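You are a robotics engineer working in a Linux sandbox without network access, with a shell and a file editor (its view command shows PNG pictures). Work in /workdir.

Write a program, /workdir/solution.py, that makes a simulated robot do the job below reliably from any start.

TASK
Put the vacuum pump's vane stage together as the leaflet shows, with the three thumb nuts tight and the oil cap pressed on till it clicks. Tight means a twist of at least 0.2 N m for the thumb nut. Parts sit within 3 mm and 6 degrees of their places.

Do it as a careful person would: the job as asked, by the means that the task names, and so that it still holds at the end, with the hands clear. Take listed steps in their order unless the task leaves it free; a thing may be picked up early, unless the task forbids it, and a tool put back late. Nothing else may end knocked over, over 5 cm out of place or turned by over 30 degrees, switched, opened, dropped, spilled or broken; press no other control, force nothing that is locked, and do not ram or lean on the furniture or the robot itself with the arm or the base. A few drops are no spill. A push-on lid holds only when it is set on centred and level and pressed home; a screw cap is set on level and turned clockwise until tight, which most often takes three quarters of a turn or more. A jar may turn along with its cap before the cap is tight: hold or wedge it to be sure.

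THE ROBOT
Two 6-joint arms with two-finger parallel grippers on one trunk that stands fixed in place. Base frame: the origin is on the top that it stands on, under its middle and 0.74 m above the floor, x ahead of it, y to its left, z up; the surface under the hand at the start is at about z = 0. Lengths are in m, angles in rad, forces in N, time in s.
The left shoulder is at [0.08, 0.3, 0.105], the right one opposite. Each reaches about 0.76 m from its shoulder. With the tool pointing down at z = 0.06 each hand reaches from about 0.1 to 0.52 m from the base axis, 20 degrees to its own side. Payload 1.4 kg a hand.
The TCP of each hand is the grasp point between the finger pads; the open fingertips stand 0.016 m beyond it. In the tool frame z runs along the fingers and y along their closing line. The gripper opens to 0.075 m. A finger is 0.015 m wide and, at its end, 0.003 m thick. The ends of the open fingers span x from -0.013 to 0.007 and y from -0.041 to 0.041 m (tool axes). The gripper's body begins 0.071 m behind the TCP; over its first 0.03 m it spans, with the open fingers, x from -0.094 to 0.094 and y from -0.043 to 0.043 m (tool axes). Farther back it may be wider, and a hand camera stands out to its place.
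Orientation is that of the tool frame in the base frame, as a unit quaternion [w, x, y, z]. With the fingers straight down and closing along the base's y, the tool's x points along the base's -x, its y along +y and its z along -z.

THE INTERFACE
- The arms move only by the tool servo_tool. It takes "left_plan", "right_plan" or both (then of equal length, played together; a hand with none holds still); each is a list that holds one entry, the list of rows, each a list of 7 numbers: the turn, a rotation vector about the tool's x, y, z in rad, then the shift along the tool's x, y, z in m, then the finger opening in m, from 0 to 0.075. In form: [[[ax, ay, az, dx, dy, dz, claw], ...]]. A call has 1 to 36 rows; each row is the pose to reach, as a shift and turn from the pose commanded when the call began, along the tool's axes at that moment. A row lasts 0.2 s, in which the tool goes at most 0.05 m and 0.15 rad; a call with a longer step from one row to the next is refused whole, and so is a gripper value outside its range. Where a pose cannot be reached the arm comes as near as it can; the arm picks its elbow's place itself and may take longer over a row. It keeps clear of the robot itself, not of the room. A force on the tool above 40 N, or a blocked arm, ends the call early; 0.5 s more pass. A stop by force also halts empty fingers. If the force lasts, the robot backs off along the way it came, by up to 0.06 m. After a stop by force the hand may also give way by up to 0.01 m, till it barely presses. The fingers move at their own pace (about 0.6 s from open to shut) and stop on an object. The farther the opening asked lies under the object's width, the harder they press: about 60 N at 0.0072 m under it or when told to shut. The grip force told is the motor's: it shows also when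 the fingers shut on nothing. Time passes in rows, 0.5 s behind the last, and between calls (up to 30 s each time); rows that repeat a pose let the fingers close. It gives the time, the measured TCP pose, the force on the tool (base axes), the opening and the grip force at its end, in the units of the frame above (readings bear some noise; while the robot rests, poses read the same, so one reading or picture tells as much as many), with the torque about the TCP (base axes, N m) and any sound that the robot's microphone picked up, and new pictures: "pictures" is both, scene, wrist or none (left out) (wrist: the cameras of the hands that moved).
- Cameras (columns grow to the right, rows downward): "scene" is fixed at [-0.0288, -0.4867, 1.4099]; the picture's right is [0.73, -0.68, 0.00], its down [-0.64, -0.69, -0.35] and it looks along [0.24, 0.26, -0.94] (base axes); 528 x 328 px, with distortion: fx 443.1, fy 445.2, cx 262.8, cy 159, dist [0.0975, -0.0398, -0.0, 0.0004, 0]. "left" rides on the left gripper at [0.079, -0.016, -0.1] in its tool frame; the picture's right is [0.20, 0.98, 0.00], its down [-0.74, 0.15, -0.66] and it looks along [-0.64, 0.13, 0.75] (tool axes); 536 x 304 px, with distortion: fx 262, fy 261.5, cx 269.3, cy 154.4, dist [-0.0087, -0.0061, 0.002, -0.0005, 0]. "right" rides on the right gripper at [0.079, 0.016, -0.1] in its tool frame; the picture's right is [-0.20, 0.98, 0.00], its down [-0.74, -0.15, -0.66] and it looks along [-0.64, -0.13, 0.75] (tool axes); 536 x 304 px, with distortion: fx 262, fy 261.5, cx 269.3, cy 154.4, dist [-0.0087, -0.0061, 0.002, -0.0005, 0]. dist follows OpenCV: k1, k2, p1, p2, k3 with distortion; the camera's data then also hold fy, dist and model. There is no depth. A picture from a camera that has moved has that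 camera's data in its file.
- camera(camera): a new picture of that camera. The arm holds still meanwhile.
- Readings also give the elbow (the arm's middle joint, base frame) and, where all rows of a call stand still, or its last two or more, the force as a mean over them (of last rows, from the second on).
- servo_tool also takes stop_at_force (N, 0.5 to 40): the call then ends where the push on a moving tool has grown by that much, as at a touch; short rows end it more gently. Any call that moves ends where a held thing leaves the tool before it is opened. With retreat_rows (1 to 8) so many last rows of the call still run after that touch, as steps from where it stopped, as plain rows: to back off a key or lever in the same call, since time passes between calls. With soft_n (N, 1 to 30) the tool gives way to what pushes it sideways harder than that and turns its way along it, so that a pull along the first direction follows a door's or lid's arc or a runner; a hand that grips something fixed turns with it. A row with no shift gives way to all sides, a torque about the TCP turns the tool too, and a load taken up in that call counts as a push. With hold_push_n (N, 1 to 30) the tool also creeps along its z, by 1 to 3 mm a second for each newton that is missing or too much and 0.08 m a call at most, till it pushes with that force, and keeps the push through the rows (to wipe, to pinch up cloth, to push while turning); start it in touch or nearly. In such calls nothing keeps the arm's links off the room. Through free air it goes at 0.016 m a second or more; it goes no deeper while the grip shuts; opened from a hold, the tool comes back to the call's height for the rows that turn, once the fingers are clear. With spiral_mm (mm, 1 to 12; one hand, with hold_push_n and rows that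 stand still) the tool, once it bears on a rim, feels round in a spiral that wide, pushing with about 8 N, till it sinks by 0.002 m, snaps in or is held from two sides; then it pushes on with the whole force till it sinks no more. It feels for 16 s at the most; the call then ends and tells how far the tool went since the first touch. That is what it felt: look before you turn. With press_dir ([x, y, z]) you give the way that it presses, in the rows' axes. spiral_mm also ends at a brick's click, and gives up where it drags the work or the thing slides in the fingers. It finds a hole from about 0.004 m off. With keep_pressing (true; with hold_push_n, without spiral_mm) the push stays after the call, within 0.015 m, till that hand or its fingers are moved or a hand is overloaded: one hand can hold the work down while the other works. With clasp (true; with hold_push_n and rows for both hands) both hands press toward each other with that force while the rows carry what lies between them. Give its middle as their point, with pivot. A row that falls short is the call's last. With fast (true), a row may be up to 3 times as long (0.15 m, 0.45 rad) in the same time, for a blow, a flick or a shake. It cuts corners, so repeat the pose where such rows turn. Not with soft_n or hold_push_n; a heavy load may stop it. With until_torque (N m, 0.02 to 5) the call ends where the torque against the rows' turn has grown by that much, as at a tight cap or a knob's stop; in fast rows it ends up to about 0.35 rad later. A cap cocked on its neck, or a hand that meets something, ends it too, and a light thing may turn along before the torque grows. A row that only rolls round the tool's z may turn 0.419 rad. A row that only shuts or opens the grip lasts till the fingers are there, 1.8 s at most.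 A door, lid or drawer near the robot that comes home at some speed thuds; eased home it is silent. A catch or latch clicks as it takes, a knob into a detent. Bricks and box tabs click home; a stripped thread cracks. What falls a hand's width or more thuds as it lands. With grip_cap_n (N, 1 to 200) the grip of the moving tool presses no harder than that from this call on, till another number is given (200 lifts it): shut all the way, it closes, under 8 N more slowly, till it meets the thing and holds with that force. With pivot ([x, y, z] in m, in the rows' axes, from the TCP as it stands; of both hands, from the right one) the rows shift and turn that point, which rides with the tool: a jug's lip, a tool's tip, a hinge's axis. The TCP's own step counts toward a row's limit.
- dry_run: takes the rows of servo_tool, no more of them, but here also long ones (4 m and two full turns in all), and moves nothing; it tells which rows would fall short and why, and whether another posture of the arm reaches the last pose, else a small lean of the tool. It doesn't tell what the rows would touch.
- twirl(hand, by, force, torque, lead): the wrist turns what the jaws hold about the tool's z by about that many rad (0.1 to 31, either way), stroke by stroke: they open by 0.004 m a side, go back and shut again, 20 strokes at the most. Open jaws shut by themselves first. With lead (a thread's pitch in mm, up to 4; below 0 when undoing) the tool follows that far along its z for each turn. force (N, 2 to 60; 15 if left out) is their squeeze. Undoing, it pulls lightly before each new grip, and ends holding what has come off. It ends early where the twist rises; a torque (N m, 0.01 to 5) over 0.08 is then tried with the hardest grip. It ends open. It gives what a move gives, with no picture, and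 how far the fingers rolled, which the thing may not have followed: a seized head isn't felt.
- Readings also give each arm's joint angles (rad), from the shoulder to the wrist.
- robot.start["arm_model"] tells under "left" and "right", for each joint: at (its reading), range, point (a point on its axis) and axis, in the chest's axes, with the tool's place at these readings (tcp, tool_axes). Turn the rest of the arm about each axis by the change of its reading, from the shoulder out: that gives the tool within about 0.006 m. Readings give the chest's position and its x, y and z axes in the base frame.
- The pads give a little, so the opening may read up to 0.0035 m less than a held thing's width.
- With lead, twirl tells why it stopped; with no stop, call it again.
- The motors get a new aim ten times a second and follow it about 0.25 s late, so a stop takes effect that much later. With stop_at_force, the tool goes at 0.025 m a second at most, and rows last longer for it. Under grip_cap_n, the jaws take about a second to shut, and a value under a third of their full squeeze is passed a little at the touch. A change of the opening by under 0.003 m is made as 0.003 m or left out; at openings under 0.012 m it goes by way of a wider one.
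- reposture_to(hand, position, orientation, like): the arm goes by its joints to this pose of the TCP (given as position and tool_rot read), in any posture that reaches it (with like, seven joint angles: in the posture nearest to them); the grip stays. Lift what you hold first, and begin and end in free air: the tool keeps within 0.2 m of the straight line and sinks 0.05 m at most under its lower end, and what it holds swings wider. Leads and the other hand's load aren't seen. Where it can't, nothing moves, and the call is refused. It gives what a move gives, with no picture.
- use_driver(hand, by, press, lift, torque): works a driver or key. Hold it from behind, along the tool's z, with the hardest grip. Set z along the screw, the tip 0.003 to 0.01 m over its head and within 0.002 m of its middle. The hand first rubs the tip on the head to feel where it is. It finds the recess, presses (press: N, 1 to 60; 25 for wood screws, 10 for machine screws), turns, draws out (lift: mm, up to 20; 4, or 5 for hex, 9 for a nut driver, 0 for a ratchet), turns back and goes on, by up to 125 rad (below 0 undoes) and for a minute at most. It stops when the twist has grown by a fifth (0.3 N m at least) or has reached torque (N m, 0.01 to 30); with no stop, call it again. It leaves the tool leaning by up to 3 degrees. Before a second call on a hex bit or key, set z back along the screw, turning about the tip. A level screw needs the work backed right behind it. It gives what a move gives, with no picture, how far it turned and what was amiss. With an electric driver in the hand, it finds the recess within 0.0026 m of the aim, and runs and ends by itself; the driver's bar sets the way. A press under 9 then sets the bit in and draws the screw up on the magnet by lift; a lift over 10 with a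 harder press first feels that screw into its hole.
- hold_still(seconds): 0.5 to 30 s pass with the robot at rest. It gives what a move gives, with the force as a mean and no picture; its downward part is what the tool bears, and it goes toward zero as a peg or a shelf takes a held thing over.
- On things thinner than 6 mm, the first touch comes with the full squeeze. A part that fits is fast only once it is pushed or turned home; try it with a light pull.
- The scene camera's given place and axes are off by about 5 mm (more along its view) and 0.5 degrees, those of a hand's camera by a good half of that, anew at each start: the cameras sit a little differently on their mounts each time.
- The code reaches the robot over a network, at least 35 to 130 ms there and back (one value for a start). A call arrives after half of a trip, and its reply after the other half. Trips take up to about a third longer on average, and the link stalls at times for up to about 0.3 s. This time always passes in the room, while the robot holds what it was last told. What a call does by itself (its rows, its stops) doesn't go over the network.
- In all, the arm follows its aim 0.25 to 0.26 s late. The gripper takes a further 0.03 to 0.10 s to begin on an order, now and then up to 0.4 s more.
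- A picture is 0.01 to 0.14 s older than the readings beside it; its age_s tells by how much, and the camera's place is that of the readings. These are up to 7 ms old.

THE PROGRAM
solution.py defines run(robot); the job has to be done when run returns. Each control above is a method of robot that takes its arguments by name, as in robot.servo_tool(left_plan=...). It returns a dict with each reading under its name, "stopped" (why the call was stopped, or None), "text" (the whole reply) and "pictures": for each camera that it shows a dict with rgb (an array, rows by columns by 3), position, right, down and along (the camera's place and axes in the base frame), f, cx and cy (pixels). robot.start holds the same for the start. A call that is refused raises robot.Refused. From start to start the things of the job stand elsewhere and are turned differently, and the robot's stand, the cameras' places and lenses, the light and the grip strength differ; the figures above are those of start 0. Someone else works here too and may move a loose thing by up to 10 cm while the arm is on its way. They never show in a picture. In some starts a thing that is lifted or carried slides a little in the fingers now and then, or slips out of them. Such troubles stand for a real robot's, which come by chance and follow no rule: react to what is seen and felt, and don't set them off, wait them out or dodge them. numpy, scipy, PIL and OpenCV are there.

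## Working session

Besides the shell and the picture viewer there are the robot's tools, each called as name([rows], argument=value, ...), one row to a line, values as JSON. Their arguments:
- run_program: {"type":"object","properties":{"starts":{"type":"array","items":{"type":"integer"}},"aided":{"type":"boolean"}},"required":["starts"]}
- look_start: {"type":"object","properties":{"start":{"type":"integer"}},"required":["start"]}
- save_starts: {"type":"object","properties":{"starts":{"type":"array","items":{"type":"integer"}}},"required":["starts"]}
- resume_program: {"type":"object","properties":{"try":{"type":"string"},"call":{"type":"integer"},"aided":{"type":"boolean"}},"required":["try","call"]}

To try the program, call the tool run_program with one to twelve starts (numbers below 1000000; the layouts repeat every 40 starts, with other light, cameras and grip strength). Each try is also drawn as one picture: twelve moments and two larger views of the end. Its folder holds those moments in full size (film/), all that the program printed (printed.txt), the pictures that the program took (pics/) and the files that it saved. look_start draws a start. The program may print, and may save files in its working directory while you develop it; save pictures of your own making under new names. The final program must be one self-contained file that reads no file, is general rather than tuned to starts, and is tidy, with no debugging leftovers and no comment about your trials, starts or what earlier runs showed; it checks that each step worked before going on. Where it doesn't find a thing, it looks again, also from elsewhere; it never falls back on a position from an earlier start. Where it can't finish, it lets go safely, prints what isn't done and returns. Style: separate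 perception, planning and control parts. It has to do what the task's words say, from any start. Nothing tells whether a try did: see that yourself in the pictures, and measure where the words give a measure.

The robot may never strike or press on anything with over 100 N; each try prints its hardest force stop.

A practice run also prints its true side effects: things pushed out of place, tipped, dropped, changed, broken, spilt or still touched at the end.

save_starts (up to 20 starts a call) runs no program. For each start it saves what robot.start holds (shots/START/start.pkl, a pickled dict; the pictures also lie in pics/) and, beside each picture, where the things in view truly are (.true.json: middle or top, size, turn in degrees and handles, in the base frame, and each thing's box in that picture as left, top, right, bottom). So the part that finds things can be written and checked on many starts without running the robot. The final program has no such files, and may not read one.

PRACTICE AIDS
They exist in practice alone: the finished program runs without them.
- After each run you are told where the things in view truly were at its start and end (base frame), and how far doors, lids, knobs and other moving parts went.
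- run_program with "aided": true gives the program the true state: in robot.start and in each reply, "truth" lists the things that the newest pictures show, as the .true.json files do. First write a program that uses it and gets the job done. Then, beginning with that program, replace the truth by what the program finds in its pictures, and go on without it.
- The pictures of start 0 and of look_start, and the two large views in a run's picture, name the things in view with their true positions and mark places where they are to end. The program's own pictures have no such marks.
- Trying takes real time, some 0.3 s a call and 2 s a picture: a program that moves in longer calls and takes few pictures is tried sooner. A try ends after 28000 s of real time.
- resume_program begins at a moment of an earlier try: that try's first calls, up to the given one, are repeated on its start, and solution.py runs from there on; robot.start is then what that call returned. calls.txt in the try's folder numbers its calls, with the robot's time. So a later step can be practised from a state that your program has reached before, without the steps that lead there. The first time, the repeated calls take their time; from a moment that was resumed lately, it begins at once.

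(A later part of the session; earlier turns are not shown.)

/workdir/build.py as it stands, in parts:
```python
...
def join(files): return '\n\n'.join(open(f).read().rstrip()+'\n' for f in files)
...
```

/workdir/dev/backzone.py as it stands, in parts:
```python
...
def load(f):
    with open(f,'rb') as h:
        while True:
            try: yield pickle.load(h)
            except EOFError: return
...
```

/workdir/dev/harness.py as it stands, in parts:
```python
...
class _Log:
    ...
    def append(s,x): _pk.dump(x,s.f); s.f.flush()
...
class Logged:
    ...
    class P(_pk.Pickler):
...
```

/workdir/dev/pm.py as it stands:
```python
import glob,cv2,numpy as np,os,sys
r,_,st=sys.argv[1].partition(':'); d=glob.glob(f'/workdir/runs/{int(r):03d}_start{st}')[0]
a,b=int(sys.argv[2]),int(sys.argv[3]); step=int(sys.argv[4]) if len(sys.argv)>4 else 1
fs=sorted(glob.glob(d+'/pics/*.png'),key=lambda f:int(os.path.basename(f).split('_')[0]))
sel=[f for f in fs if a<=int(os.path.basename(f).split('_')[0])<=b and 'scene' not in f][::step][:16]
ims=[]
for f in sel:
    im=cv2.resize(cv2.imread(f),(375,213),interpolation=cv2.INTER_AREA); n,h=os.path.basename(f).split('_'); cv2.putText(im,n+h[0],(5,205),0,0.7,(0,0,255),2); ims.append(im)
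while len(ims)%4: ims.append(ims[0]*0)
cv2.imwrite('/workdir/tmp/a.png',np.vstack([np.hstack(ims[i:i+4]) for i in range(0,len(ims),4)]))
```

```bash
cd /workdir && COLS=170 dev/tr 65:754 122 168 m | grep -v reposture | head -110; python dev/pm.py 65:754 140 205 1
```

```text
[122]   servo_tool right rows 7 t 315.0 gap 0.0118 F [-0.7, 0.3, -0.7] M [0.01, 0.01, -0.02]  
[122] left True [-0.6 -0.4 -0. ] [-0.1  0.4  2.7]
[122] DONE vane
[122] CHECKPOINT
[123]   dry every row is in reach
[123] grip vane right yaw 1 pitch 9 10 6 aside 0.0 open 22 room 9 0.03
[124]   servo_tool right rows 10 t 318.4 gap 0.0218 F [-1.0, 0.5, -0.5] M [-0.06, 0.0, 0.01]  
[124] at grip [ 0.71 -0.35 -0.35 -2.81 -3.67 -0.9 ]
[124] at grip [ 0.71 -0.35 -0.35  1.89 -4.01 28.73]
[126]   servo_tool right rows 7 t 321.5 gap 0.0218 F [-0.4, -0.3, -0.4] M [-0.02, 0.01, 0.0]  
[126] at grip [ 0.44 -0.04  0.14  0.24  0.32  0.23]
[127]   servo_tool right rows 4 t 323.1 gap 0.0052 F [-0.6, -0.4, -0.2] M [-0.05, 0.0, 0.06]  
[127] gap 5.199999999999999 5.6
[128]   servo_tool right rows 7 t 325.1 gap 0.0052 F [-0.2, -0.4, 0.7] M [0.02, -0.03, 0.04]  
[128] in hand [ 0.09 -0.17  0.34 -0.34 -0.01  0.26]
[129]   servo_tool right rows 20 t 328.9 gap 0.0 F [0.5, -0.6, 0.3] M [-0.03, -0.06, 0.02] stopped in row 14 (right hand): the held thing left the tool; the commanded pos
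[129] TROUBLE it slipped out of the fingers
[131]   servo_tool right rows 7 t 331.7 gap 0.0 F [-0.1, 0.9, -0.1] M [0.02, -0.03, -0.03]  
[132]   servo_tool right rows 7 t 333.7 gap 0.0 F [-0.7, 0.4, -0.2] M [0.01, -0.02, -0.03]  
[133]   servo_tool right rows 15 t 337.5 gap 0.0 F [0.4, 0.2, -0.1] M [0.01, 0.01, 0.0]  
[135]   servo_tool right rows 20 t 343.6 gap 0.0 F [0.2, -0.3, -0.4] M [-0.01, -0.02, 0.02]  
[137]   servo_tool right rows 15 t 348.8 gap 0.0 F [-0.8, 0.1, -0.2] M [0.02, 0.01, -0.01]  
[137] found vane 0.92 96 [ 474.6 -511.3    2.8] [-0.99  0.15  0.  ] -99
[139]   servo_tool right rows 30 t 356.9 gap 0.0747 F [-0.6, 1.4, -0.9] M [-0.04, 0.03, -0.01]  
[141]   dry every row is in reach
[141] grip vane right yaw 0 pitch 10 10 6 aside 0.0 open 22 room 9 0.03
[142]   servo_tool right rows 24 t 363.6 gap 0.0218 F [1.2, -0.1, -0.4] M [0.05, 0.02, -0.03]  
[142] at grip [ 0.42  0.01 -0.5  -0.47 -2.26  0.24]
[142] at grip [ 0.42  0.01 -0.5   4.53 -2.37 29.82]
[144]   servo_tool right rows 7 t 366.6 gap 0.0218 F [0.1, 0.1, 0.2] M [0.04, -0.02, -0.04]  
[144] at grip [ 0.2   0.02  0.08 -0.47  0.02 -1.14]
[145]   servo_tool right rows 4 t 368.2 gap 0.0052 F [0.7, 0.8, 0.4] M [-0.01, 0.03, 0.0]  
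[145] gap 5.199999999999999 5.6
[146]   servo_tool right rows 7 t 370.2 gap 0.0052 F [1.0, 0.4, -0.5] M [-0.01, -0.04, 0.04]  
[146] in hand [ 0.18  0.39  0.64 -1.02 -0.03 -1.14]
[147]   servo_tool right rows 19 t 375.0 gap 0.0052 F [0.2, 0.0, 0.4] M [0.01, 0.0, 0.03]  
[147] presented [-0.1 -0.1  0.5] [-0.5 -1.5 44.4]
[149]   servo_tool right rows 6 t 377.8 gap 0.0052 F [-1.7, -0.4, -0.9] M [0.0, -0.03, -0.01]  
[149] at 32 [ 0.2 -0.2  0.1] [ 0.   1.1 31.2]
[150]   servo_tool right rows 5 t 379.8 gap 0.0052 F [0.3, -0.8, 0.0] M [0.01, 0.03, -0.01]  
[150] at 32 [ 0.2 -0.3  0.3] [ 0.1  0.8 31.3]
[151]   servo_tool right rows 5 t 381.7 gap 0.0052 F [0.1, -0.1, 0.4] M [-0.04, 0.0, 0.0]  
[151] at 32 [ 0.2 -0.4  0.5] [ 0.2  0.7 31.4]
[152]   servo_tool right rows 5 t 383.6 gap 0.0052 F [-0.2, -0.2, -0.5] M [0.0, -0.01, -0.02]  
[152] at 21 [-0.1  0.  -0.3] [-0.4 -0.7 21.3]
[153]   servo_tool right rows 5 t 385.8 gap 0.0052 F [-0.2, -0.4, -0.3] M [0.03, 0.02, 0.01]  
[153] at 15 [0.  0.1 0. ] [-0.4  0.2 14.9]
[154]   servo_tool right rows 3 t 387.3 gap 0.0118 F [-0.1, 0.2, 0.6] M [0.0, 0.01, -0.02]  
[155]   servo_tool right rows 7 t 389.3 gap 0.0118 F [0.4, 0.1, -0.3] M [-0.03, 0.02, 0.05]  
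[155] left None [0. 0. 0.] [ 0.  -0.   3.7]
[155] DONE vane
[155] CHECKPOINT
[156]   servo_tool right rows 14 t 393.2 gap 0.0751 F [-0.3, 0.8, -0.3] M [-0.01, 0.0, -0.02]  
[158]   dry every row is in reach
[158] grip vane right yaw -8 pitch 35 -55 15 aside 0.0 open 28 room 5 0.03
[159]   servo_tool right rows 25 t 403.3 gap 0.0281 F [-0.6, -0.3, 0.3] M [-0.01, -0.03, -0.03]  
[159] at grip [-0.21  0.06 -0.19  1.06  0.22  2.72]
[159] at grip [-0.21  0.06 -0.19 16.    0.25 24.  ]
[161]   servo_tool right rows 7 t 406.2 gap 0.0281 F [-0.9, 1.0, -0.9] M [0.0, -0.04, -0.01]  
[161] at grip [ 0.14 -0.09 -0.06 -1.33  0.24 -0.98]
[162]   servo_tool right rows 5 t 408.0 gap 0.0281 F [-0.4, 0.4, -0.3] M [0.0, 0.01, -0.02]  
[162] at grip [ 0.15  0.26 -0.6   0.14  0.24 -1.14]
[163]   servo_tool right rows 5 t 409.8 gap 0.0281 F [-0.4, 1.1, 0.9] M [-0.06, 0.0, -0.04]  
[164]   servo_tool right rows 4 t 411.1 gap 0.0144 F [-0.1, -0.4, 0.0] M [0.0, 0.0, 0.01]  
[164] gap 14.399999999999999 15.4
[165]   servo_tool right rows 7 t 413.1 gap 0.0144 F [-0.6, 0.2, -0.5] M [0.0, 0.0, -0.01]  
[165] in hand [ 0.1   0.89 -0.11  0.31  0.03 -0.97]
[166]   servo_tool right rows 36 t 417.6 gap 0.0 F [-0.1, -1.0, 0.3] M [0.01, 0.0, 0.03] stopped in row 17 (right hand): the held thing left the tool; the commanded pose 
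[166] TROUBLE it slipped out of the fingers
[168]   servo_tool right rows 7 t 420.6 gap 0.0 F [0.3, -1.0, 2.0] M [0.0, -0.06, 0.02]  {'heard': 'thud'}
```

View /workdir/runs/065_start754/film.png

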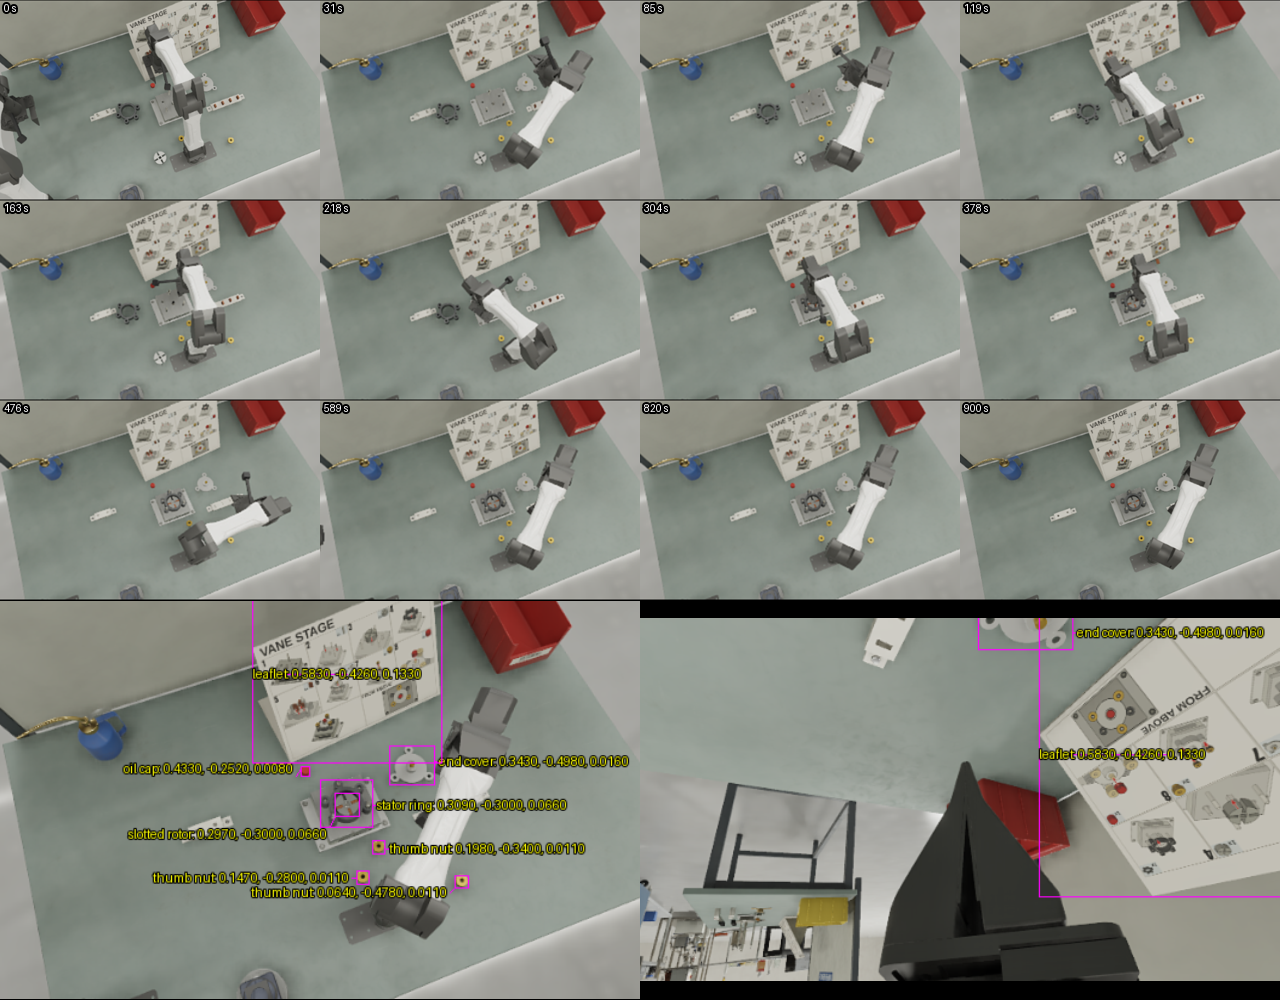

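```bash
cd /workdir && python - <<'EOF'
import pickle,numpy as np
from scipy.spatial.transform import Rotation as R
c=pickle.load(open('runs/065_start754/calls.pkl','rb'))
print(type(c),len(c)); 
x=c[0]; print(type(x), [type(i) for i in x] if isinstance(x,(list,tuple)) else x.keys())
for i,x in enumerate(c):
    name,k,r=x[:3]
    if r.get('stopped') and 'left the tool' in r['stopped']:
        prev=c[i-1][2]
        p=np.array(prev['right_position']); w,a,b,d=prev['right_tool_rot']; M=R.from_quat([a,b,d,w]).as_matrix()
        rows=np.array(k['right_plan'][0]); P=p+rows[:,3:6]@M.T
        print(i,r['stopped'][:60],'end',r['right_position'])
        print(np.round(P[::2]*1000).astype(int).tolist())
EOF
grep -n "TABLE\b\|TABLE_" tmp/solution_064.py | head; sed -n '/def raised/,/def posture_cost\|def costs\|def grips/p' tmp/solution_064.py | head -120
```

```text
<class 'tuple'> 3
1994:ON_THE_TABLE = {PUMP: 1, LEAFLET: 1, RING: 1, COVER: 1, VANE_RACK: 1, PIN_RACK: 1, ROTOR: 1, NUT: 3, CAP: 1}
2173:        self.search(ON_THE_TABLE)
    def raised(hand, q, height):
        """The joints with the tool lifted by shoulder and elbow alone."""
        q = q.copy()
        for _ in range(4):
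            J = hand.chain.jacobian(q, hand.chain.tool(q)[:3, 3])[3:, 1:3]
            q[1:3] += np.linalg.solve(J.T @ J + 1e-3 * np.eye(2), J.T @ Z * height / 4)
        return np.clip(q, EASY_LOW + 0.03, JOINT_HIGH - 0.03)

    def is_free(self, hand, path, gap, care, shy):
        """Whether the path keeps its distance from all else, or near its ends no less than there. A shy one
        also keeps out of the back of the bench."""
        tcp = hand.chain.tool(path)[:, :3, 3]
        leeway = [0.2 * care * np.maximum(norm(tcp - tcp[k]) - 0.03, 0) - 0.002 / care for k in (0, -1)]

        def enough(room, wanted):
            return (room >= np.minimum(care * wanted, np.minimum(room[0] + leeway[0], room[-1] + leeway[1]))).all()
        return ((not shy or enough(self.room_at_back(hand, path, gap) / 2, 0.005))
                and enough(self.elbow_room(hand, path), 0.025) and enough(self.clearance(hand, path, gap), 0.014))

    def route(self, hand, goal, gap):
        """A free path of joint vectors from where the arm is to the goal."""
        ways = [[self.raised(hand, hand.q + share * (goal - hand.q), h) for h in (0.03, 0.06, 0.1, 0.15, 0.22)]
                for share in (0, 0.5, 1)]
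        detours = [[]] + [[via] for via in ways[0] + ways[1] + ways[2]]
        detours += [[a, b] for a in ways[0] + ways[1] for b in ways[2]]
        detours.sort(key=lambda vias: len(between([hand.q, *vias, goal])))
        detours.append([ways[0][1], np.r_[hand.q[0], TUCKED], np.r_[goal[0], TUCKED], ways[2][1]])
        detours.append(detours[-1][1:3])
        for _ in range(60):
            via = self.raised(hand, (hand.q + goal) / 2 + self.random.normal(0, [0.4, 0.4, 0.3, 0.4, 0.2, 0.6]), 0.12)
            detours.append([ways[0][1]] * self.random.integers(2) + [via] + [ways[2][1]] * self.random.integers(2))
        for (care, shy), vias in itertools.product(((1.0, True), (1.0, False), (0.5, False)), detours):
            path = between([hand.q, *vias, goal])
            if self.is_free(hand, path, gap, care, shy):
                return path
        raise Trouble("there is no free way for the arm")

    def cost(self, hand, tools, rises, gaps, ignore, least=-0.002, leeway=0.0):
        """How awkward each tool pose is, if the tool also has to reach the rises straight above it. It needs a least
        clearance at one or more openings; a leeway (in rad) lets it come nearer to the limits of joints and lean."""
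        q = np.array([hand.joints_for(shift(0, 0, rise) @ tools) for rise in rises])
        margin, lean = ease(q).min(0), angle_between(tools[..., :3, :3] @ NATURAL_DOWN, -Z)
        cost, usable = np.full(margin.shape, np.inf), (margin > 0.07 - leeway) & (lean < 58 * DEG + leeway)
        if usable.any():
            room = np.min([self.clearance(hand, q[0][usable], gap, ignore, alone=True)
                           for gap in np.atleast_1d(gaps)], axis=0)
            elbow_room = np.min([self.elbow_room(hand, level[usable], ignore) for level in q], axis=0)
            strain = 30 * np.maximum(0.25 - margin[usable], 0) ** 2 + 4000 * np.maximum(0.03 - elbow_room, 0) ** 2
            tightness = 0.004 / (np.clip(room, 0, 0.012) + 0.001) - 3000 * np.minimum(room, 0)
            intrusion = -20 * np.minimum(self.room_at_back(hand, q[0][usable], np.max(gaps)), 0)
            enough = (room > least) & (elbow_room > least / 2 - 0.004)
            cost[usable] = np.where(enough, strain + tightness + intrusion + lean[usable] ** 2, np.inf)
        return cost

    def grip_costs(self, hand, thing, seat=None):
        """The cost of each grip on a thing, where it is or in a seat. Rows: its turns; columns: its grips."""
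        kind, cost = thing.kind, thing.kind.costs / 2
        T = seat.pose(seat.release) if seat else thing.pose()
        rise, play, least = (seat.entry - seat.release, LETTING_GO, 0.0) if seat else (APPROACH, 0.007, -0.002)
        if seat is None and hand in thing.barred:
            cost[thing.barred[hand]] = np.inf
        if seat is None and thing.misses >= 3 and thing.is_small_and_loose():
            cost[:] = np.inf
        if kind.round:  # across its axis, the fingers can always close level
            cost[abs(kind.grips[:, :3, 1] @ T[2, :3]) > abs(kind.grips[:, 2, 1]) + 0.14] = np.inf
        if kind is RING and abs(T[2, 2]) < 0.6:  # on edge, no finger gets into it from above
            cost[kind.widths < 0.015] = np.inf
        for width, aside in np.unique(np.c_[kind.widths, kind.asides], axis=0):
            same, aside = (kind.widths == width) & (kind.asides == aside), 0 if seat else aside
            tools = T @ kind.grips[same] @ shift(0, aside, 0)
            cost[same] += self.cost(hand, tools, (0, rise), width + 2 * abs(aside) + play, thing, least)
        return cost.reshape(len(kind.turns), -1)

    def grips(self, things, seat):Traceback (most recent call last):
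  File "<stdin>", line 5, in <module>
AttributeError: 'str' object has no attribute 'keys'
```

```bash
cd /workdir && python - <<'EOF'
import pickle,numpy as np
from scipy.spatial.transform import Rotation as R
c=pickle.load(open('runs/065_start754/calls.pkl','rb'))
print([type(i) for i in c]); 
L=[i for i in c if isinstance(i,list)][0]
print([type(i) for i in L[5]])
for i,x in enumerate(L):
    name,k,r=x[:3]
    if r.get('stopped') and 'left the tool' in r['stopped']:
        prev=[y[2] for y in L[:i] if 'right_position' in y[2]][-1]
        p=np.array(prev['right_position']); w,a,b,d=prev['right_tool_rot']; M=R.from_quat([a,b,d,w]).as_matrix()
        rows=np.array(k['right_plan'][0]); P=p+rows[:,3:6]@M.T
        print(i,r['stopped'][:60],'end',r['right_position'])
        print(np.round(P[::2]*1000).astype(int).tolist())
EOF
grep -n -i "edge of\|bench\|on_table\|x_range" tmp/solution_064.py | head -20; sed -n '/^class Lookout/,/def coverage/p' tmp/solution_064.py
```

```text
[<class 'str'>, <class 'dict'>, <class 'dict'>]
1400:BACK_OF_BENCH = Hull([(x, y, z) for x, top in ((0.49, 0.14), (0.58, 0.19), (2, 0.19))  # bins and cans may stand there
1480:        """How far the arm stays out of the back of the bench."""
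1482:        return (BACK_OF_BENCH.distance(centres) - radii).min(1)
1519:        also keeps out of the back of the bench."""
class Lookout:
    """Chooses from where to look for things: high postures in which the camera looks nearly straight down."""

    def __init__(self, world, planner):
        self.world, self.planner = world, planner
        cells = np.mgrid[0:0.7:0.025, -0.8:0.81:0.025, 0.02:0.03].reshape(3, -1).T
        reach = np.min([norm(cells - hand.chain.base) for hand in world.hands.values()], axis=0)
        self.cells = cells[(reach < 0.68) & (STAND.distance(cells) > 0.02)]
        hand = world.hands["left"]
        q = planner.random.uniform([-1.9, -0.4, 1.0, 0.9, 0.7, -1.95], [0.9, 0.4, 2.0, 1.45, 2.4, 1.95], (30000, 6))
        tool = hand.chain.tool(q)
        self.postures = q[(abs(tool[:, 2, 3] - 0.32) < 0.05) & (tool[:, 1, 3] > 0.02)
                          & ((tool @ hand.camera.local)[:, 2, 2] < -0.85)][:400]

    @staticmethod
    def close_to(point):
        """The place where a thing was lost, and a ring of places to which it may have rolled."""
        ring = point + 0.15 * spin(Z, np.arange(7) * 2 * np.pi / 7)[:, :3, 0]
        return [point, *ring[in_work_area(ring)]]

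    def expectation(self, near=None):
        """How likely each cell is to hold a missing thing: close to where it was, or among the others."""
        known = [thing.pose()[:2, 3] for thing in self.world.things if thing.parent is None]
        middle = np.mean([(0.3, 0.0)] * 2 + known, axis=0)
        likely = np.exp(-0.5 * norm((self.cells[:, :2] - middle) / [0.3, 0.4]) ** 2)
        return likely if near is None else likely + 200 * np.exp(-0.5 * (norm(self.cells - near) / 0.08) ** 2)

    def coverage(self, hand, q, kinds):Traceback (most recent call last):
  File "<stdin>", line 5, in <module>
IndexError: list index out of range
```

```bash
cd /workdir && python - <<'EOF'
import pickle,numpy as np
from scipy.spatial.transform import Rotation as R
f=open('runs/065_start754/calls.pkl','rb'); L=[]
while True:
    try: L.append(pickle.load(f))
    except EOFError: break
for i,x in enumerate(L):
    name,k,r=x[:3]
    if r.get('stopped') and 'left the tool' in r['stopped']:
        prev=[y[2] for y in L[:i] if 'right_position' in y[2]][-1]
        p=np.array(prev['right_position']); w,a,b,d=prev['right_tool_rot']; M=R.from_quat([a,b,d,w]).as_matrix()
        rows=np.array(k['right_plan'][0]); P=p+rows[:,3:6]@M.T
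        print(i,r['stopped'][:60],'end',r['right_position'])
        print(np.round(P[::2]*1000).astype(int).tolist())
EOF
grep -n -A6 "^def in_work_area" tmp/solution_064.py; grep -n -B1 -A12 "^def between" tmp/solution_064.py; grep -n "^TUCKED\|^PARKED\|^STAND" tmp/solution_064.py
```

```text
129 stopped in row 14 (right hand): the held thing left the tool end [0.2858, -0.3562, 0.1807]
[[232, -486, 82], [246, -471, 115], [259, -446, 158], [266, -418, 198], [268, -390, 233], [272, -379, 201], [280, -359, 177], [286, -339, 154], [289, -321, 129], [289, -317, 123]]
166 stopped in row 17 (right hand): the held thing left the tool end [0.2597, -0.3399, 0.4004]
[[466, -514, 71], [457, -512, 129], [433, -504, 202], [397, -487, 267], [351, -465, 323], [295, -437, 366], [234, -406, 396], [248, -373, 396], [262, -338, 395], [265, -288, 395], [256, -240, 395], [236, -195, 395], [280, -158, 358], [326, -129, 302], [358, -110, 233], [375, -101, 158], [375, -104, 80], [364, -114, 24]]
1046:def in_work_area(points):
1047-    """Whether an arm can get to a thing there."""
1048-    x, y, _ = points.T
1049-    return (np.hypot(x - 0.06, abs(y) - 0.3) < 0.71) & (x > -0.05) & (x < 0.7)
1050-
1051-
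1052-class Thing(Frame):
1435-
1436:def between(waypoints, step=0.03):
1437-    """Joint vectors along straight lines through the waypoints, the first one included."""
1438-    parts = [np.asarray(waypoints[:1])]
1439-    for a, b in zip(waypoints, waypoints[1:]):
1440-        parts.append(np.linspace(a, b, int(abs((b - a) * [1, 1, 1, 0.7, 0.6, 0.4]).max() / step) + 2)[1:])
1441-    return np.concatenate(parts)
1442-
1443-
1444-class Planner:
1445-    def __init__(self, world, seed):
1446-        self.world, self.random = world, np.random.default_rng(seed)
1447-
1448-    @staticmethod
476:STAND = stand_shape()
1392:PARKED = np.array([-0.8, -0.25, 1.55, 1.4, np.pi / 2, 0])
1393:TUCKED = np.array([-0.45, 1.2, 1.4, np.pi / 2, 0])  # all joints but the first, so that the arm swings past the mast
```

```bash
cd /workdir && cat > solution.py <<'EOF'
def run(robot):
    s = robot.start
    print(s.get("stopped"))
    print({k: s[k] for k in s if k.startswith("right_")})
    print([k for k in s if "reach" in k], s["text"][:0])
EOF
for n in 441 443 445 447 449 455 456 458 460 462; do python - <<EOF
import json
d=json.load(open('runs/064_start754/pics/${n}_right.json')); print($n,d['position'],d['along'])
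EOF
done
```

```text
441 [0.1471, -0.3141, 0.1873] [0.2322, 0.372, -0.8987]
443 [0.142, -0.3178, 0.1767] [0.1931, 0.3152, -0.9292]
445 [0.1421, -0.3177, 0.177] [0.1911, 0.3163, -0.9292]
447 [0.1421, -0.3175, 0.177] [0.1908, 0.3165, -0.9292]
449 [0.1421, -0.3175, 0.177] [0.1908, 0.3165, -0.9292]
455 [0.1504, -0.2758, 0.1847] [0.0909, 0.0447, -0.9949]
456 [0.152, -0.2754, 0.1703] [0.0872, 0.0487, -0.995]
458 [0.1518, -0.2753, 0.1696] [0.0905, 0.0515, -0.9946]
460 [0.1517, -0.2752, 0.1696] [0.0907, 0.0517, -0.9945]
462 [0.1519, -0.2752, 0.1692] [0.0919, 0.0537, -0.9943]
```

resume_program(try="064_start754", call=399, aided=true)

```text
start 754: the program ran to its end; ended at 1001 s after 0 calls; force stops 0; side effects: none; picture: runs/066_start754/film.png
truly, at the start (base frame, m): slotted rotor middle [0.103, -0.163, 0.014], turned -80.0 degrees; stator ring middle [0.341, -0.096, 0.014], turned 63.0 degrees; vane middle [0.23, -0.483, 0.018], turned 0.0 degrees; vane middle [0.23, -0.521, 0.018], turned 0.0 degrees; vane middle [0.23, -0.559, 0.018], turned 0.0 degrees; vane middle [0.23, -0.597, 0.018], turned 0.0 degrees; end cover middle [0.343, -0.498, 0.016], turned 132.0 degrees; thumb nut middle [0.064, -0.478, 0.011], turned -69.0 degrees; thumb nut middle [0.147, -0.28, 0.011], turned 28.0 degrees; oil cap middle [0.433, -0.252, 0.008], turned 34.0 degrees; leaflet middle [0.583, -0.426, 0.133], turned -84.0 degrees; oil can middle [0.66, 0.2, 0.093], turned -75.0 degrees
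truly, at the end (base frame, m): stator ring middle [0.309, -0.3, 0.066], turned -90.0 degrees; end cover middle [0.31, -0.299, 0.096], turned -90.0 degrees; thumb nut middle [0.277, -0.259, 0.099], turned 102.0 degrees; thumb nut middle [0.347, -0.3, 0.099], turned -51.0 degrees; thumb nut middle [0.147, -0.28, 0.011], turned 28.0 degrees; oil cap middle [0.433, -0.252, 0.008], turned 34.0 degrees; leaflet middle [0.583, -0.426, 0.133], turned -84.0 degrees
None
{'right_position': [0.1642, -0.2804, 0.0561], 'right_tool_rot': [-0.142, -0.606, 0.777, -0.092], 'right_ft_force': [-0.3, 0.7, 0.5], 'right_ft_torque': [-0.02, 0.02, -0.02], 'right_finger_gap': 0.071, 'right_grip_force': 0.0, 'right_joint angles': [0.703, -0.227, 0.0, 2.416, 1.248, 1.742, -0.595], 'right_elbow': [0.0299, -0.3249, 0.3619]}
['right hand out of reach, approached as far as the arm can']
```

```bash
cd /workdir && python - <<'EOF'
L=[l.split() for l in open('runs/064_start754/calls.txt')]
t=[float(l[1]) for l in L]
def show(a,b): print('  '.join(f"{L[i][0]}{L[i][3][0]}:{t[i]-t[i-1]:.1f}" for i in range(a-1,min(b,len(L)))))
show(10,60); print(); show(400,470); print(); show(535,567)
EOF
python dev/pm.py 64:754 600 623 1
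```

```text
10s:2.6  11r:4.7  12s:3.8  13r:5.3  14s:4.9  15r:5.1  16s:2.6  17r:3.7  18s:3.1  19r:1.7  20d:0.1  21s:6.5  22r:1.2  23s:6.1  24r:1.0  25s:2.0  26s:1.8  27s:1.7  28s:1.8  29s:1.6  30s:2.0  31s:5.9  32r:1.1  33s:1.7  34s:1.9  35s:17.6  36r:1.0  37s:1.6  38s:2.7  39s:1.1  40s:1.4  41s:2.0  42d:0.7  43s:4.5  44r:1.0  45s:1.9  46s:1.8  47s:1.6  48s:2.0  49s:4.3  50r:1.0  51s:1.8  52s:1.8  53s:1.8  54s:12.1  55r:1.1  56s:1.5  57s:2.6  58s:1.2  59s:1.4  60s:2.0

400r:1.0  401s:1.9  402s:2.2  403d:0.6  404s:2.2  405s:1.6  406r:1.0  407s:1.0  408r:1.0  409s:1.0  410r:1.0  411s:0.9  412r:1.0  413s:2.0  414s:2.0  415d:0.5  416s:4.9  417r:0.9  418s:2.4  419s:1.5  420s:2.2  421r:3.6  422s:3.1  423r:0.8  424s:2.0  425s:1.8  426s:3.3  427r:1.6  428s:4.8  429r:1.7  430d:0.0  431s:6.0  432r:1.0  433s:2.0  434s:1.6  435s:2.0  436s:6.0  437r:1.1  438s:1.6  439s:1.9  440s:1.9  441s:2.0  442s:2.0  443s:3.3  444r:1.0  445s:2.0  446s:1.7  447s:7.6  448r:0.7  449s:1.4  450s:6.4  451r:1.0  452s:1.6  453s:7.3  454r:0.8  455s:1.5  456s:6.4  457r:1.0  458s:1.6  459s:1.7  460s:8.7  461r:0.8  462s:1.4  463s:6.4  464r:1.1  465s:1.5  466s:6.8  467r:0.8  468s:1.4  469s:6.4  470r:1.0

535s:2.2  536s:2.2  537s:2.3  538s:1.7  539s:1.1  540s:1.4  541s:1.2  542s:1.1  543s:1.2  544s:2.2  545r:1.0  546s:2.0  547s:4.1  548r:1.5  549d:0.0  550s:2.7  551r:1.0  552s:2.0  553s:1.8  554s:1.5  555s:2.0  556s:3.4  557r:1.1  558s:1.8  559s:1.9  560s:1.9  561s:18.2  562r:1.1  563s:2.4  564s:1.4  565s:1.5  566s:2.0  567s:2.9
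```

resume_program(try="064_start754", call=405, aided=true)

```text
start 754: the program ran to its end; ended at 1010 s after 0 calls; force stops 0; side effects: none; picture: runs/067_start754/film.png
truly, at the start (base frame, m): slotted rotor middle [0.103, -0.163, 0.014], turned -80.0 degrees; stator ring middle [0.341, -0.096, 0.014], turned 63.0 degrees; vane middle [0.23, -0.483, 0.018], turned 0.0 degrees; vane middle [0.23, -0.521, 0.018], turned 0.0 degrees; vane middle [0.23, -0.559, 0.018], turned 0.0 degrees; vane middle [0.23, -0.597, 0.018], turned 0.0 degrees; end cover middle [0.343, -0.498, 0.016], turned 132.0 degrees; thumb nut middle [0.064, -0.478, 0.011], turned -69.0 degrees; thumb nut middle [0.147, -0.28, 0.011], turned 28.0 degrees; oil cap middle [0.433, -0.252, 0.008], turned 34.0 degrees; leaflet middle [0.583, -0.426, 0.133], turned -84.0 degrees; oil can middle [0.66, 0.2, 0.093], turned -75.0 degrees
truly, at the end (base frame, m): stator ring middle [0.309, -0.3, 0.066], turned -90.0 degrees; end cover middle [0.31, -0.299, 0.096], turned -90.0 degrees; thumb nut middle [0.277, -0.259, 0.099], turned 102.0 degrees; thumb nut middle [0.347, -0.3, 0.099], turned -51.0 degrees; thumb nut middle [0.147, -0.28, 0.011], turned 28.0 degrees; oil cap middle [0.433, -0.252, 0.008], turned 34.0 degrees; leaflet middle [0.583, -0.426, 0.133], turned -84.0 degrees
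None
{'right_position': [0.1621, -0.2734, 0.0424], 'right_tool_rot': [0.24, 0.681, -0.657, 0.216], 'right_ft_force': [0.3, 0.9, 1.4], 'right_ft_torque': [-0.04, 0.04, -0.06], 'right_finger_gap': 0.0751, 'right_grip_force': 0.0, 'right_joint angles': [1.004, 0.073, 0.0, 2.424, 1.234, 1.885, -0.508], 'right_elbow': [0.0809, -0.2669, 0.3679]}
['right hand out of reach, approached as far as the arm can']
```

resume_program(try="064_start754", call=561, aided=true)

```text
start 754: the program ran to its end; ended at 1371 s after 0 calls; force stops 1, the hardest at 42 N; side effects: vp cap is still touched; picture: runs/068_start754/film.png
truly, at the start (base frame, m): slotted rotor middle [0.103, -0.163, 0.014], turned -80.0 degrees; stator ring middle [0.341, -0.096, 0.014], turned 63.0 degrees; vane middle [0.23, -0.483, 0.018], turned 0.0 degrees; vane middle [0.23, -0.521, 0.018], turned 0.0 degrees; vane middle [0.23, -0.559, 0.018], turned 0.0 degrees; vane middle [0.23, -0.597, 0.018], turned 0.0 degrees; end cover middle [0.343, -0.498, 0.016], turned 132.0 degrees; thumb nut middle [0.064, -0.478, 0.011], turned -69.0 degrees; thumb nut middle [0.147, -0.28, 0.011], turned 28.0 degrees; oil cap middle [0.433, -0.252, 0.008], turned 34.0 degrees; leaflet middle [0.583, -0.426, 0.133], turned -84.0 degrees; oil can middle [0.66, 0.2, 0.093], turned -75.0 degrees
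truly, at the end (base frame, m): 
None
{'right_position': [0.2968, -0.2933, 0.1203], 'right_tool_rot': [0.229, 0.469, 0.845, -0.113], 'right_ft_force': [-2.6, 1.5, 10.2], 'right_mean force': [-1.76, 0.44, 8.79], 'right_ft_torque': [-0.06, 0.08, -0.06], 'right_finger_gap': 0.0207, 'right_grip_force': 54.8, 'right_joint angles': [0.195, -0.284, 0.0, 2.094, 1.11, 2.04, 1.155], 'right_elbow': [0.0069, -0.3098, 0.358]}
[]
```

View /workdir/tmp/a.png

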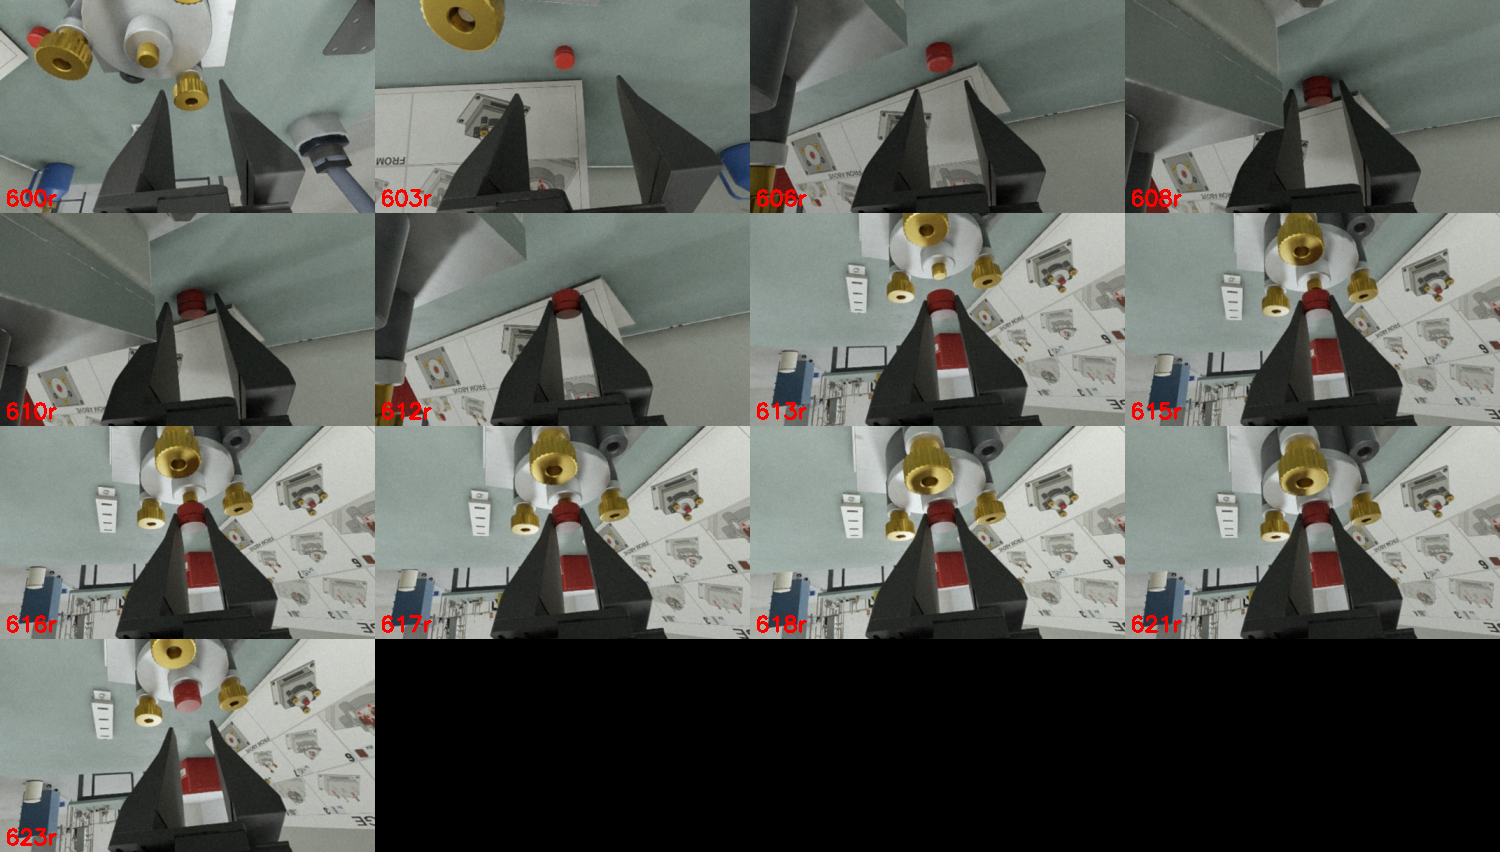

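resume_program(try="064_start754", call=446, aided=true)

```text
start 754: the program ran to its end; ended at 1096 s after 0 calls; force stops 1, the hardest at 42 N; side effects: none; picture: runs/069_start754/film.png
truly, at the start (base frame, m): slotted rotor middle [0.103, -0.163, 0.014], turned -80.0 degrees; stator ring middle [0.341, -0.096, 0.014], turned 63.0 degrees; vane middle [0.23, -0.483, 0.018], turned 0.0 degrees; vane middle [0.23, -0.521, 0.018], turned 0.0 degrees; vane middle [0.23, -0.559, 0.018], turned 0.0 degrees; vane middle [0.23, -0.597, 0.018], turned 0.0 degrees; end cover middle [0.343, -0.498, 0.016], turned 132.0 degrees; thumb nut middle [0.064, -0.478, 0.011], turned -69.0 degrees; thumb nut middle [0.147, -0.28, 0.011], turned 28.0 degrees; oil cap middle [0.433, -0.252, 0.008], turned 34.0 degrees; leaflet middle [0.583, -0.426, 0.133], turned -84.0 degrees; oil can middle [0.66, 0.2, 0.093], turned -75.0 degrees
truly, at the end (base frame, m): 
None
{'right_position': [0.2775, -0.3413, 0.1123], 'right_tool_rot': [0.107, -0.639, 0.757, 0.09], 'right_ft_force': [-0.4, 0.2, -0.5], 'right_mean force': [0.38, -0.15, -0.04], 'right_ft_torque': [0.0, 0.03, -0.15], 'right_finger_gap': 0.007, 'right_grip_force': 54.8, 'right_joint angles': [-0.204, -0.19, 0.0, 2.025, 1.316, 1.29, -1.607], 'right_elbow': [0.0309, -0.2938, 0.364]}
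[]
```

```bash
cd /workdir && python - <<'EOF'
L=[l.split() for l in open('runs/064_start754/calls.txt')]
t=[float(l[1]) for l in L]
def show(a,b): print('  '.join(f"{L[i][0]}{L[i][3][0]}:{t[i]-t[i-1]:.1f}" for i in range(a-1,min(b,len(L)))))
show(470,546)
EOF
```

```text
470r:1.0  471s:1.6  472s:7.2  473r:0.7  474s:1.4  475s:6.4  476r:1.1  477s:1.6  478s:7.9  479r:0.8  480s:1.4  481s:6.4  482r:1.0  483s:1.6  484s:7.2  485r:0.8  486s:1.3  487s:6.4  488r:1.1  489s:1.6  490s:7.2  491r:0.8  492s:1.3  493s:6.4  494r:1.1  495s:1.5  496s:7.2  497r:0.8  498s:1.4  499s:6.5  500r:1.0  501s:1.6  502s:6.8  503r:0.7  504s:1.4  505s:6.4  506r:1.1  507s:1.5  508s:7.6  509r:0.8  510s:1.4  511s:6.4  512r:1.0  513s:1.6  514s:8.8  515r:0.7  516s:1.4  517s:6.4  518r:1.0  519s:1.6  520s:4.8  521r:0.8  522s:1.1  523s:1.4  524s:1.2  525s:4.0  526r:1.0  527s:2.0  528s:2.3  529s:2.2  530s:1.7  531s:1.2  532s:1.3  533s:1.2  534s:1.8  535s:2.2  536s:2.2  537s:2.3  538s:1.7  539s:1.1  540s:1.4  541s:1.2  542s:1.1  543s:1.2  544s:2.2  545r:1.0  546s:2.0
```

View /workdir/runs/069_start754/film.png

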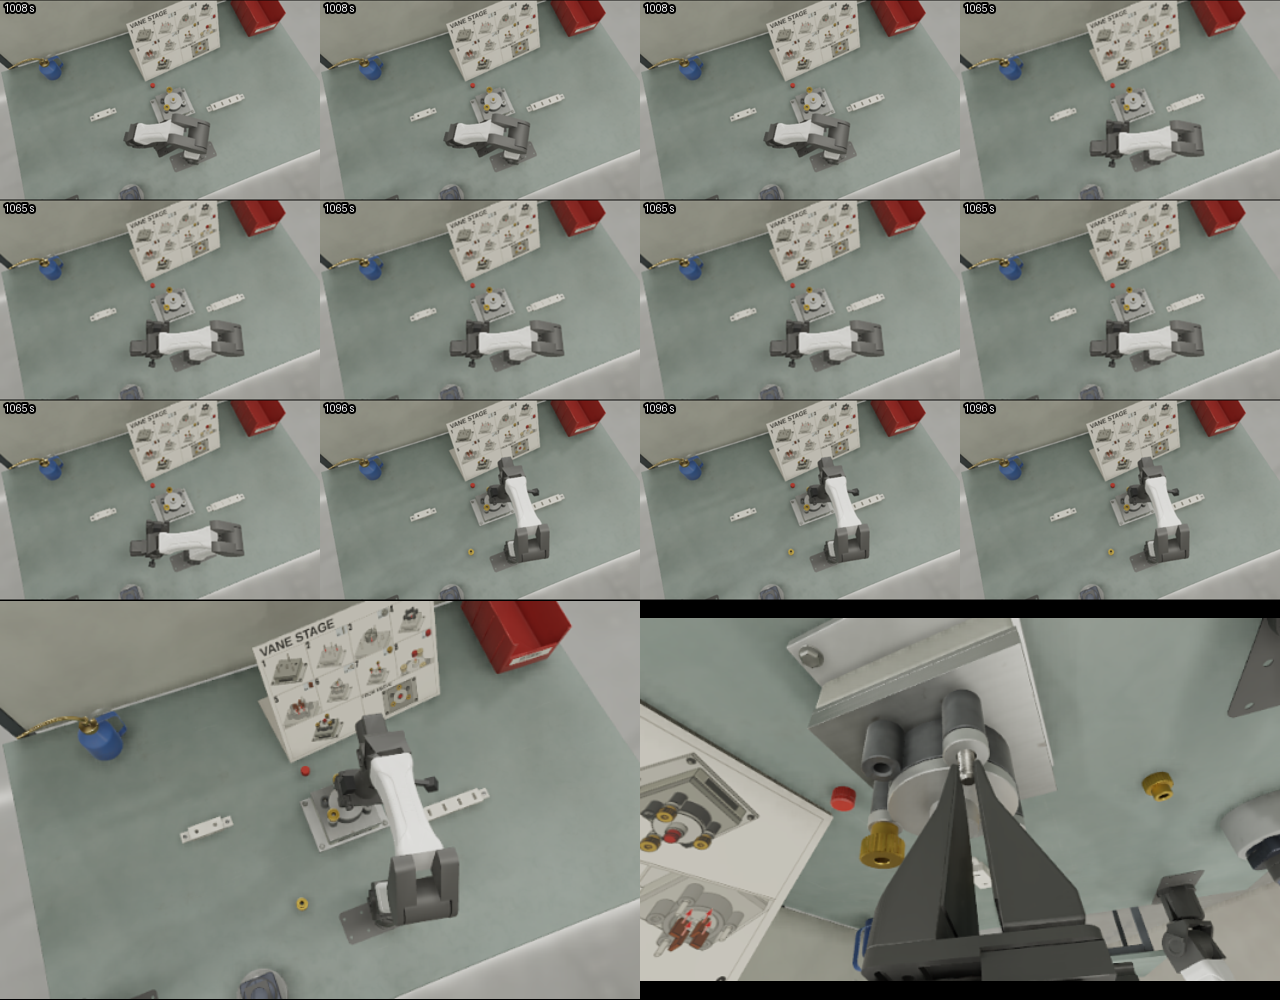

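```bash
cd /workdir && python dev/pm.py 64:754 477 511 1; grep -n -A3 '^CAP = \|^NUT = ' tmp/solution_064.py
```

```text
621:NUT = Kind("thumb nut", nut_shape(), ALL_ROUND, falls=[(90, 0), (68.3, 0), (180, 0)], colour=brass,
622-           grips=pinches([0], 26, 9, 22) + slanted_pinches([0], 26, 9, 8) + end_pinches(22, 13, 5)
623-           + from_below(pinches([0], 26, 2, 11) + slanted_pinches([0], 26, 2, 8), 22),
624-           sweeps=pinches([0], 26, 11, 22, pitches=PITCHES[:4]))
625:CAP = Kind("oil cap", cap_shape(), ALL_ROUND, falls=[(90, 0), (180, 0)], colour=red,
626-           grips=both_ends(pinches([0], 22, 4, 16) + slanted_pinches([0], 22, 4, 7), 16) + end_pinches(16, 11, 4),
627-           sweeps=pinches([0], 22, 6, 16, pitches=PITCHES[:4]))
628-NUT_STEP = 5 * DEG
```

View /workdir/tmp/a.png

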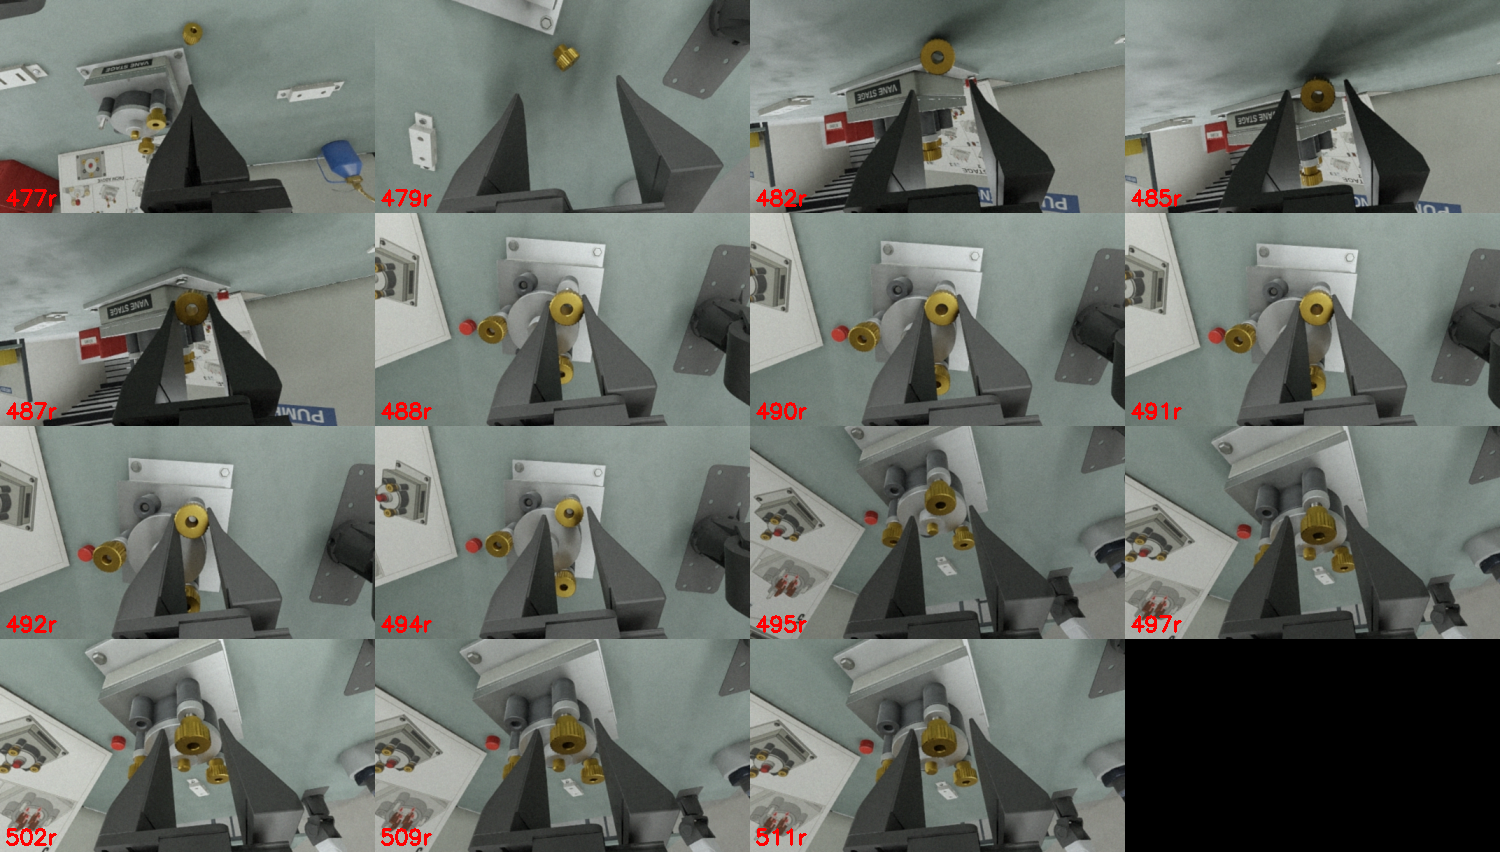

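resume_program(try="064_start754", call=416, aided=true)

```text
start 754: the program ran to its end; ended at 1026 s after 0 calls; force stops 0; side effects: none; picture: runs/070_start754/film.png
truly, at the start (base frame, m): slotted rotor middle [0.103, -0.163, 0.014], turned -80.0 degrees; stator ring middle [0.341, -0.096, 0.014], turned 63.0 degrees; vane middle [0.23, -0.483, 0.018], turned 0.0 degrees; vane middle [0.23, -0.521, 0.018], turned 0.0 degrees; vane middle [0.23, -0.559, 0.018], turned 0.0 degrees; vane middle [0.23, -0.597, 0.018], turned 0.0 degrees; end cover middle [0.343, -0.498, 0.016], turned 132.0 degrees; thumb nut middle [0.064, -0.478, 0.011], turned -69.0 degrees; thumb nut middle [0.147, -0.28, 0.011], turned 28.0 degrees; oil cap middle [0.433, -0.252, 0.008], turned 34.0 degrees; leaflet middle [0.583, -0.426, 0.133], turned -84.0 degrees; oil can middle [0.66, 0.2, 0.093], turned -75.0 degrees
truly, at the end (base frame, m): stator ring middle [0.309, -0.3, 0.066], turned -90.0 degrees; end cover middle [0.31, -0.299, 0.096], turned -90.0 degrees; thumb nut middle [0.277, -0.259, 0.099], turned 102.0 degrees; thumb nut middle [0.147, -0.28, 0.011], turned 28.0 degrees; oil cap middle [0.433, -0.252, 0.008], turned 34.0 degrees
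None
{'right_position': [0.1535, -0.2591, 0.0874], 'right_tool_rot': [-0.092, 0.106, 0.99, 0.02], 'right_ft_force': [-0.3, 0.8, 0.3], 'right_ft_torque': [-0.02, 0.02, -0.01], 'right_finger_gap': 0.0681, 'right_grip_force': 0.0, 'right_joint angles': [0.131, -0.349, 0.0, 2.309, 1.351, 1.489, 0.339], 'right_elbow': [-0.0101, -0.3089, 0.3529]}
[]
```

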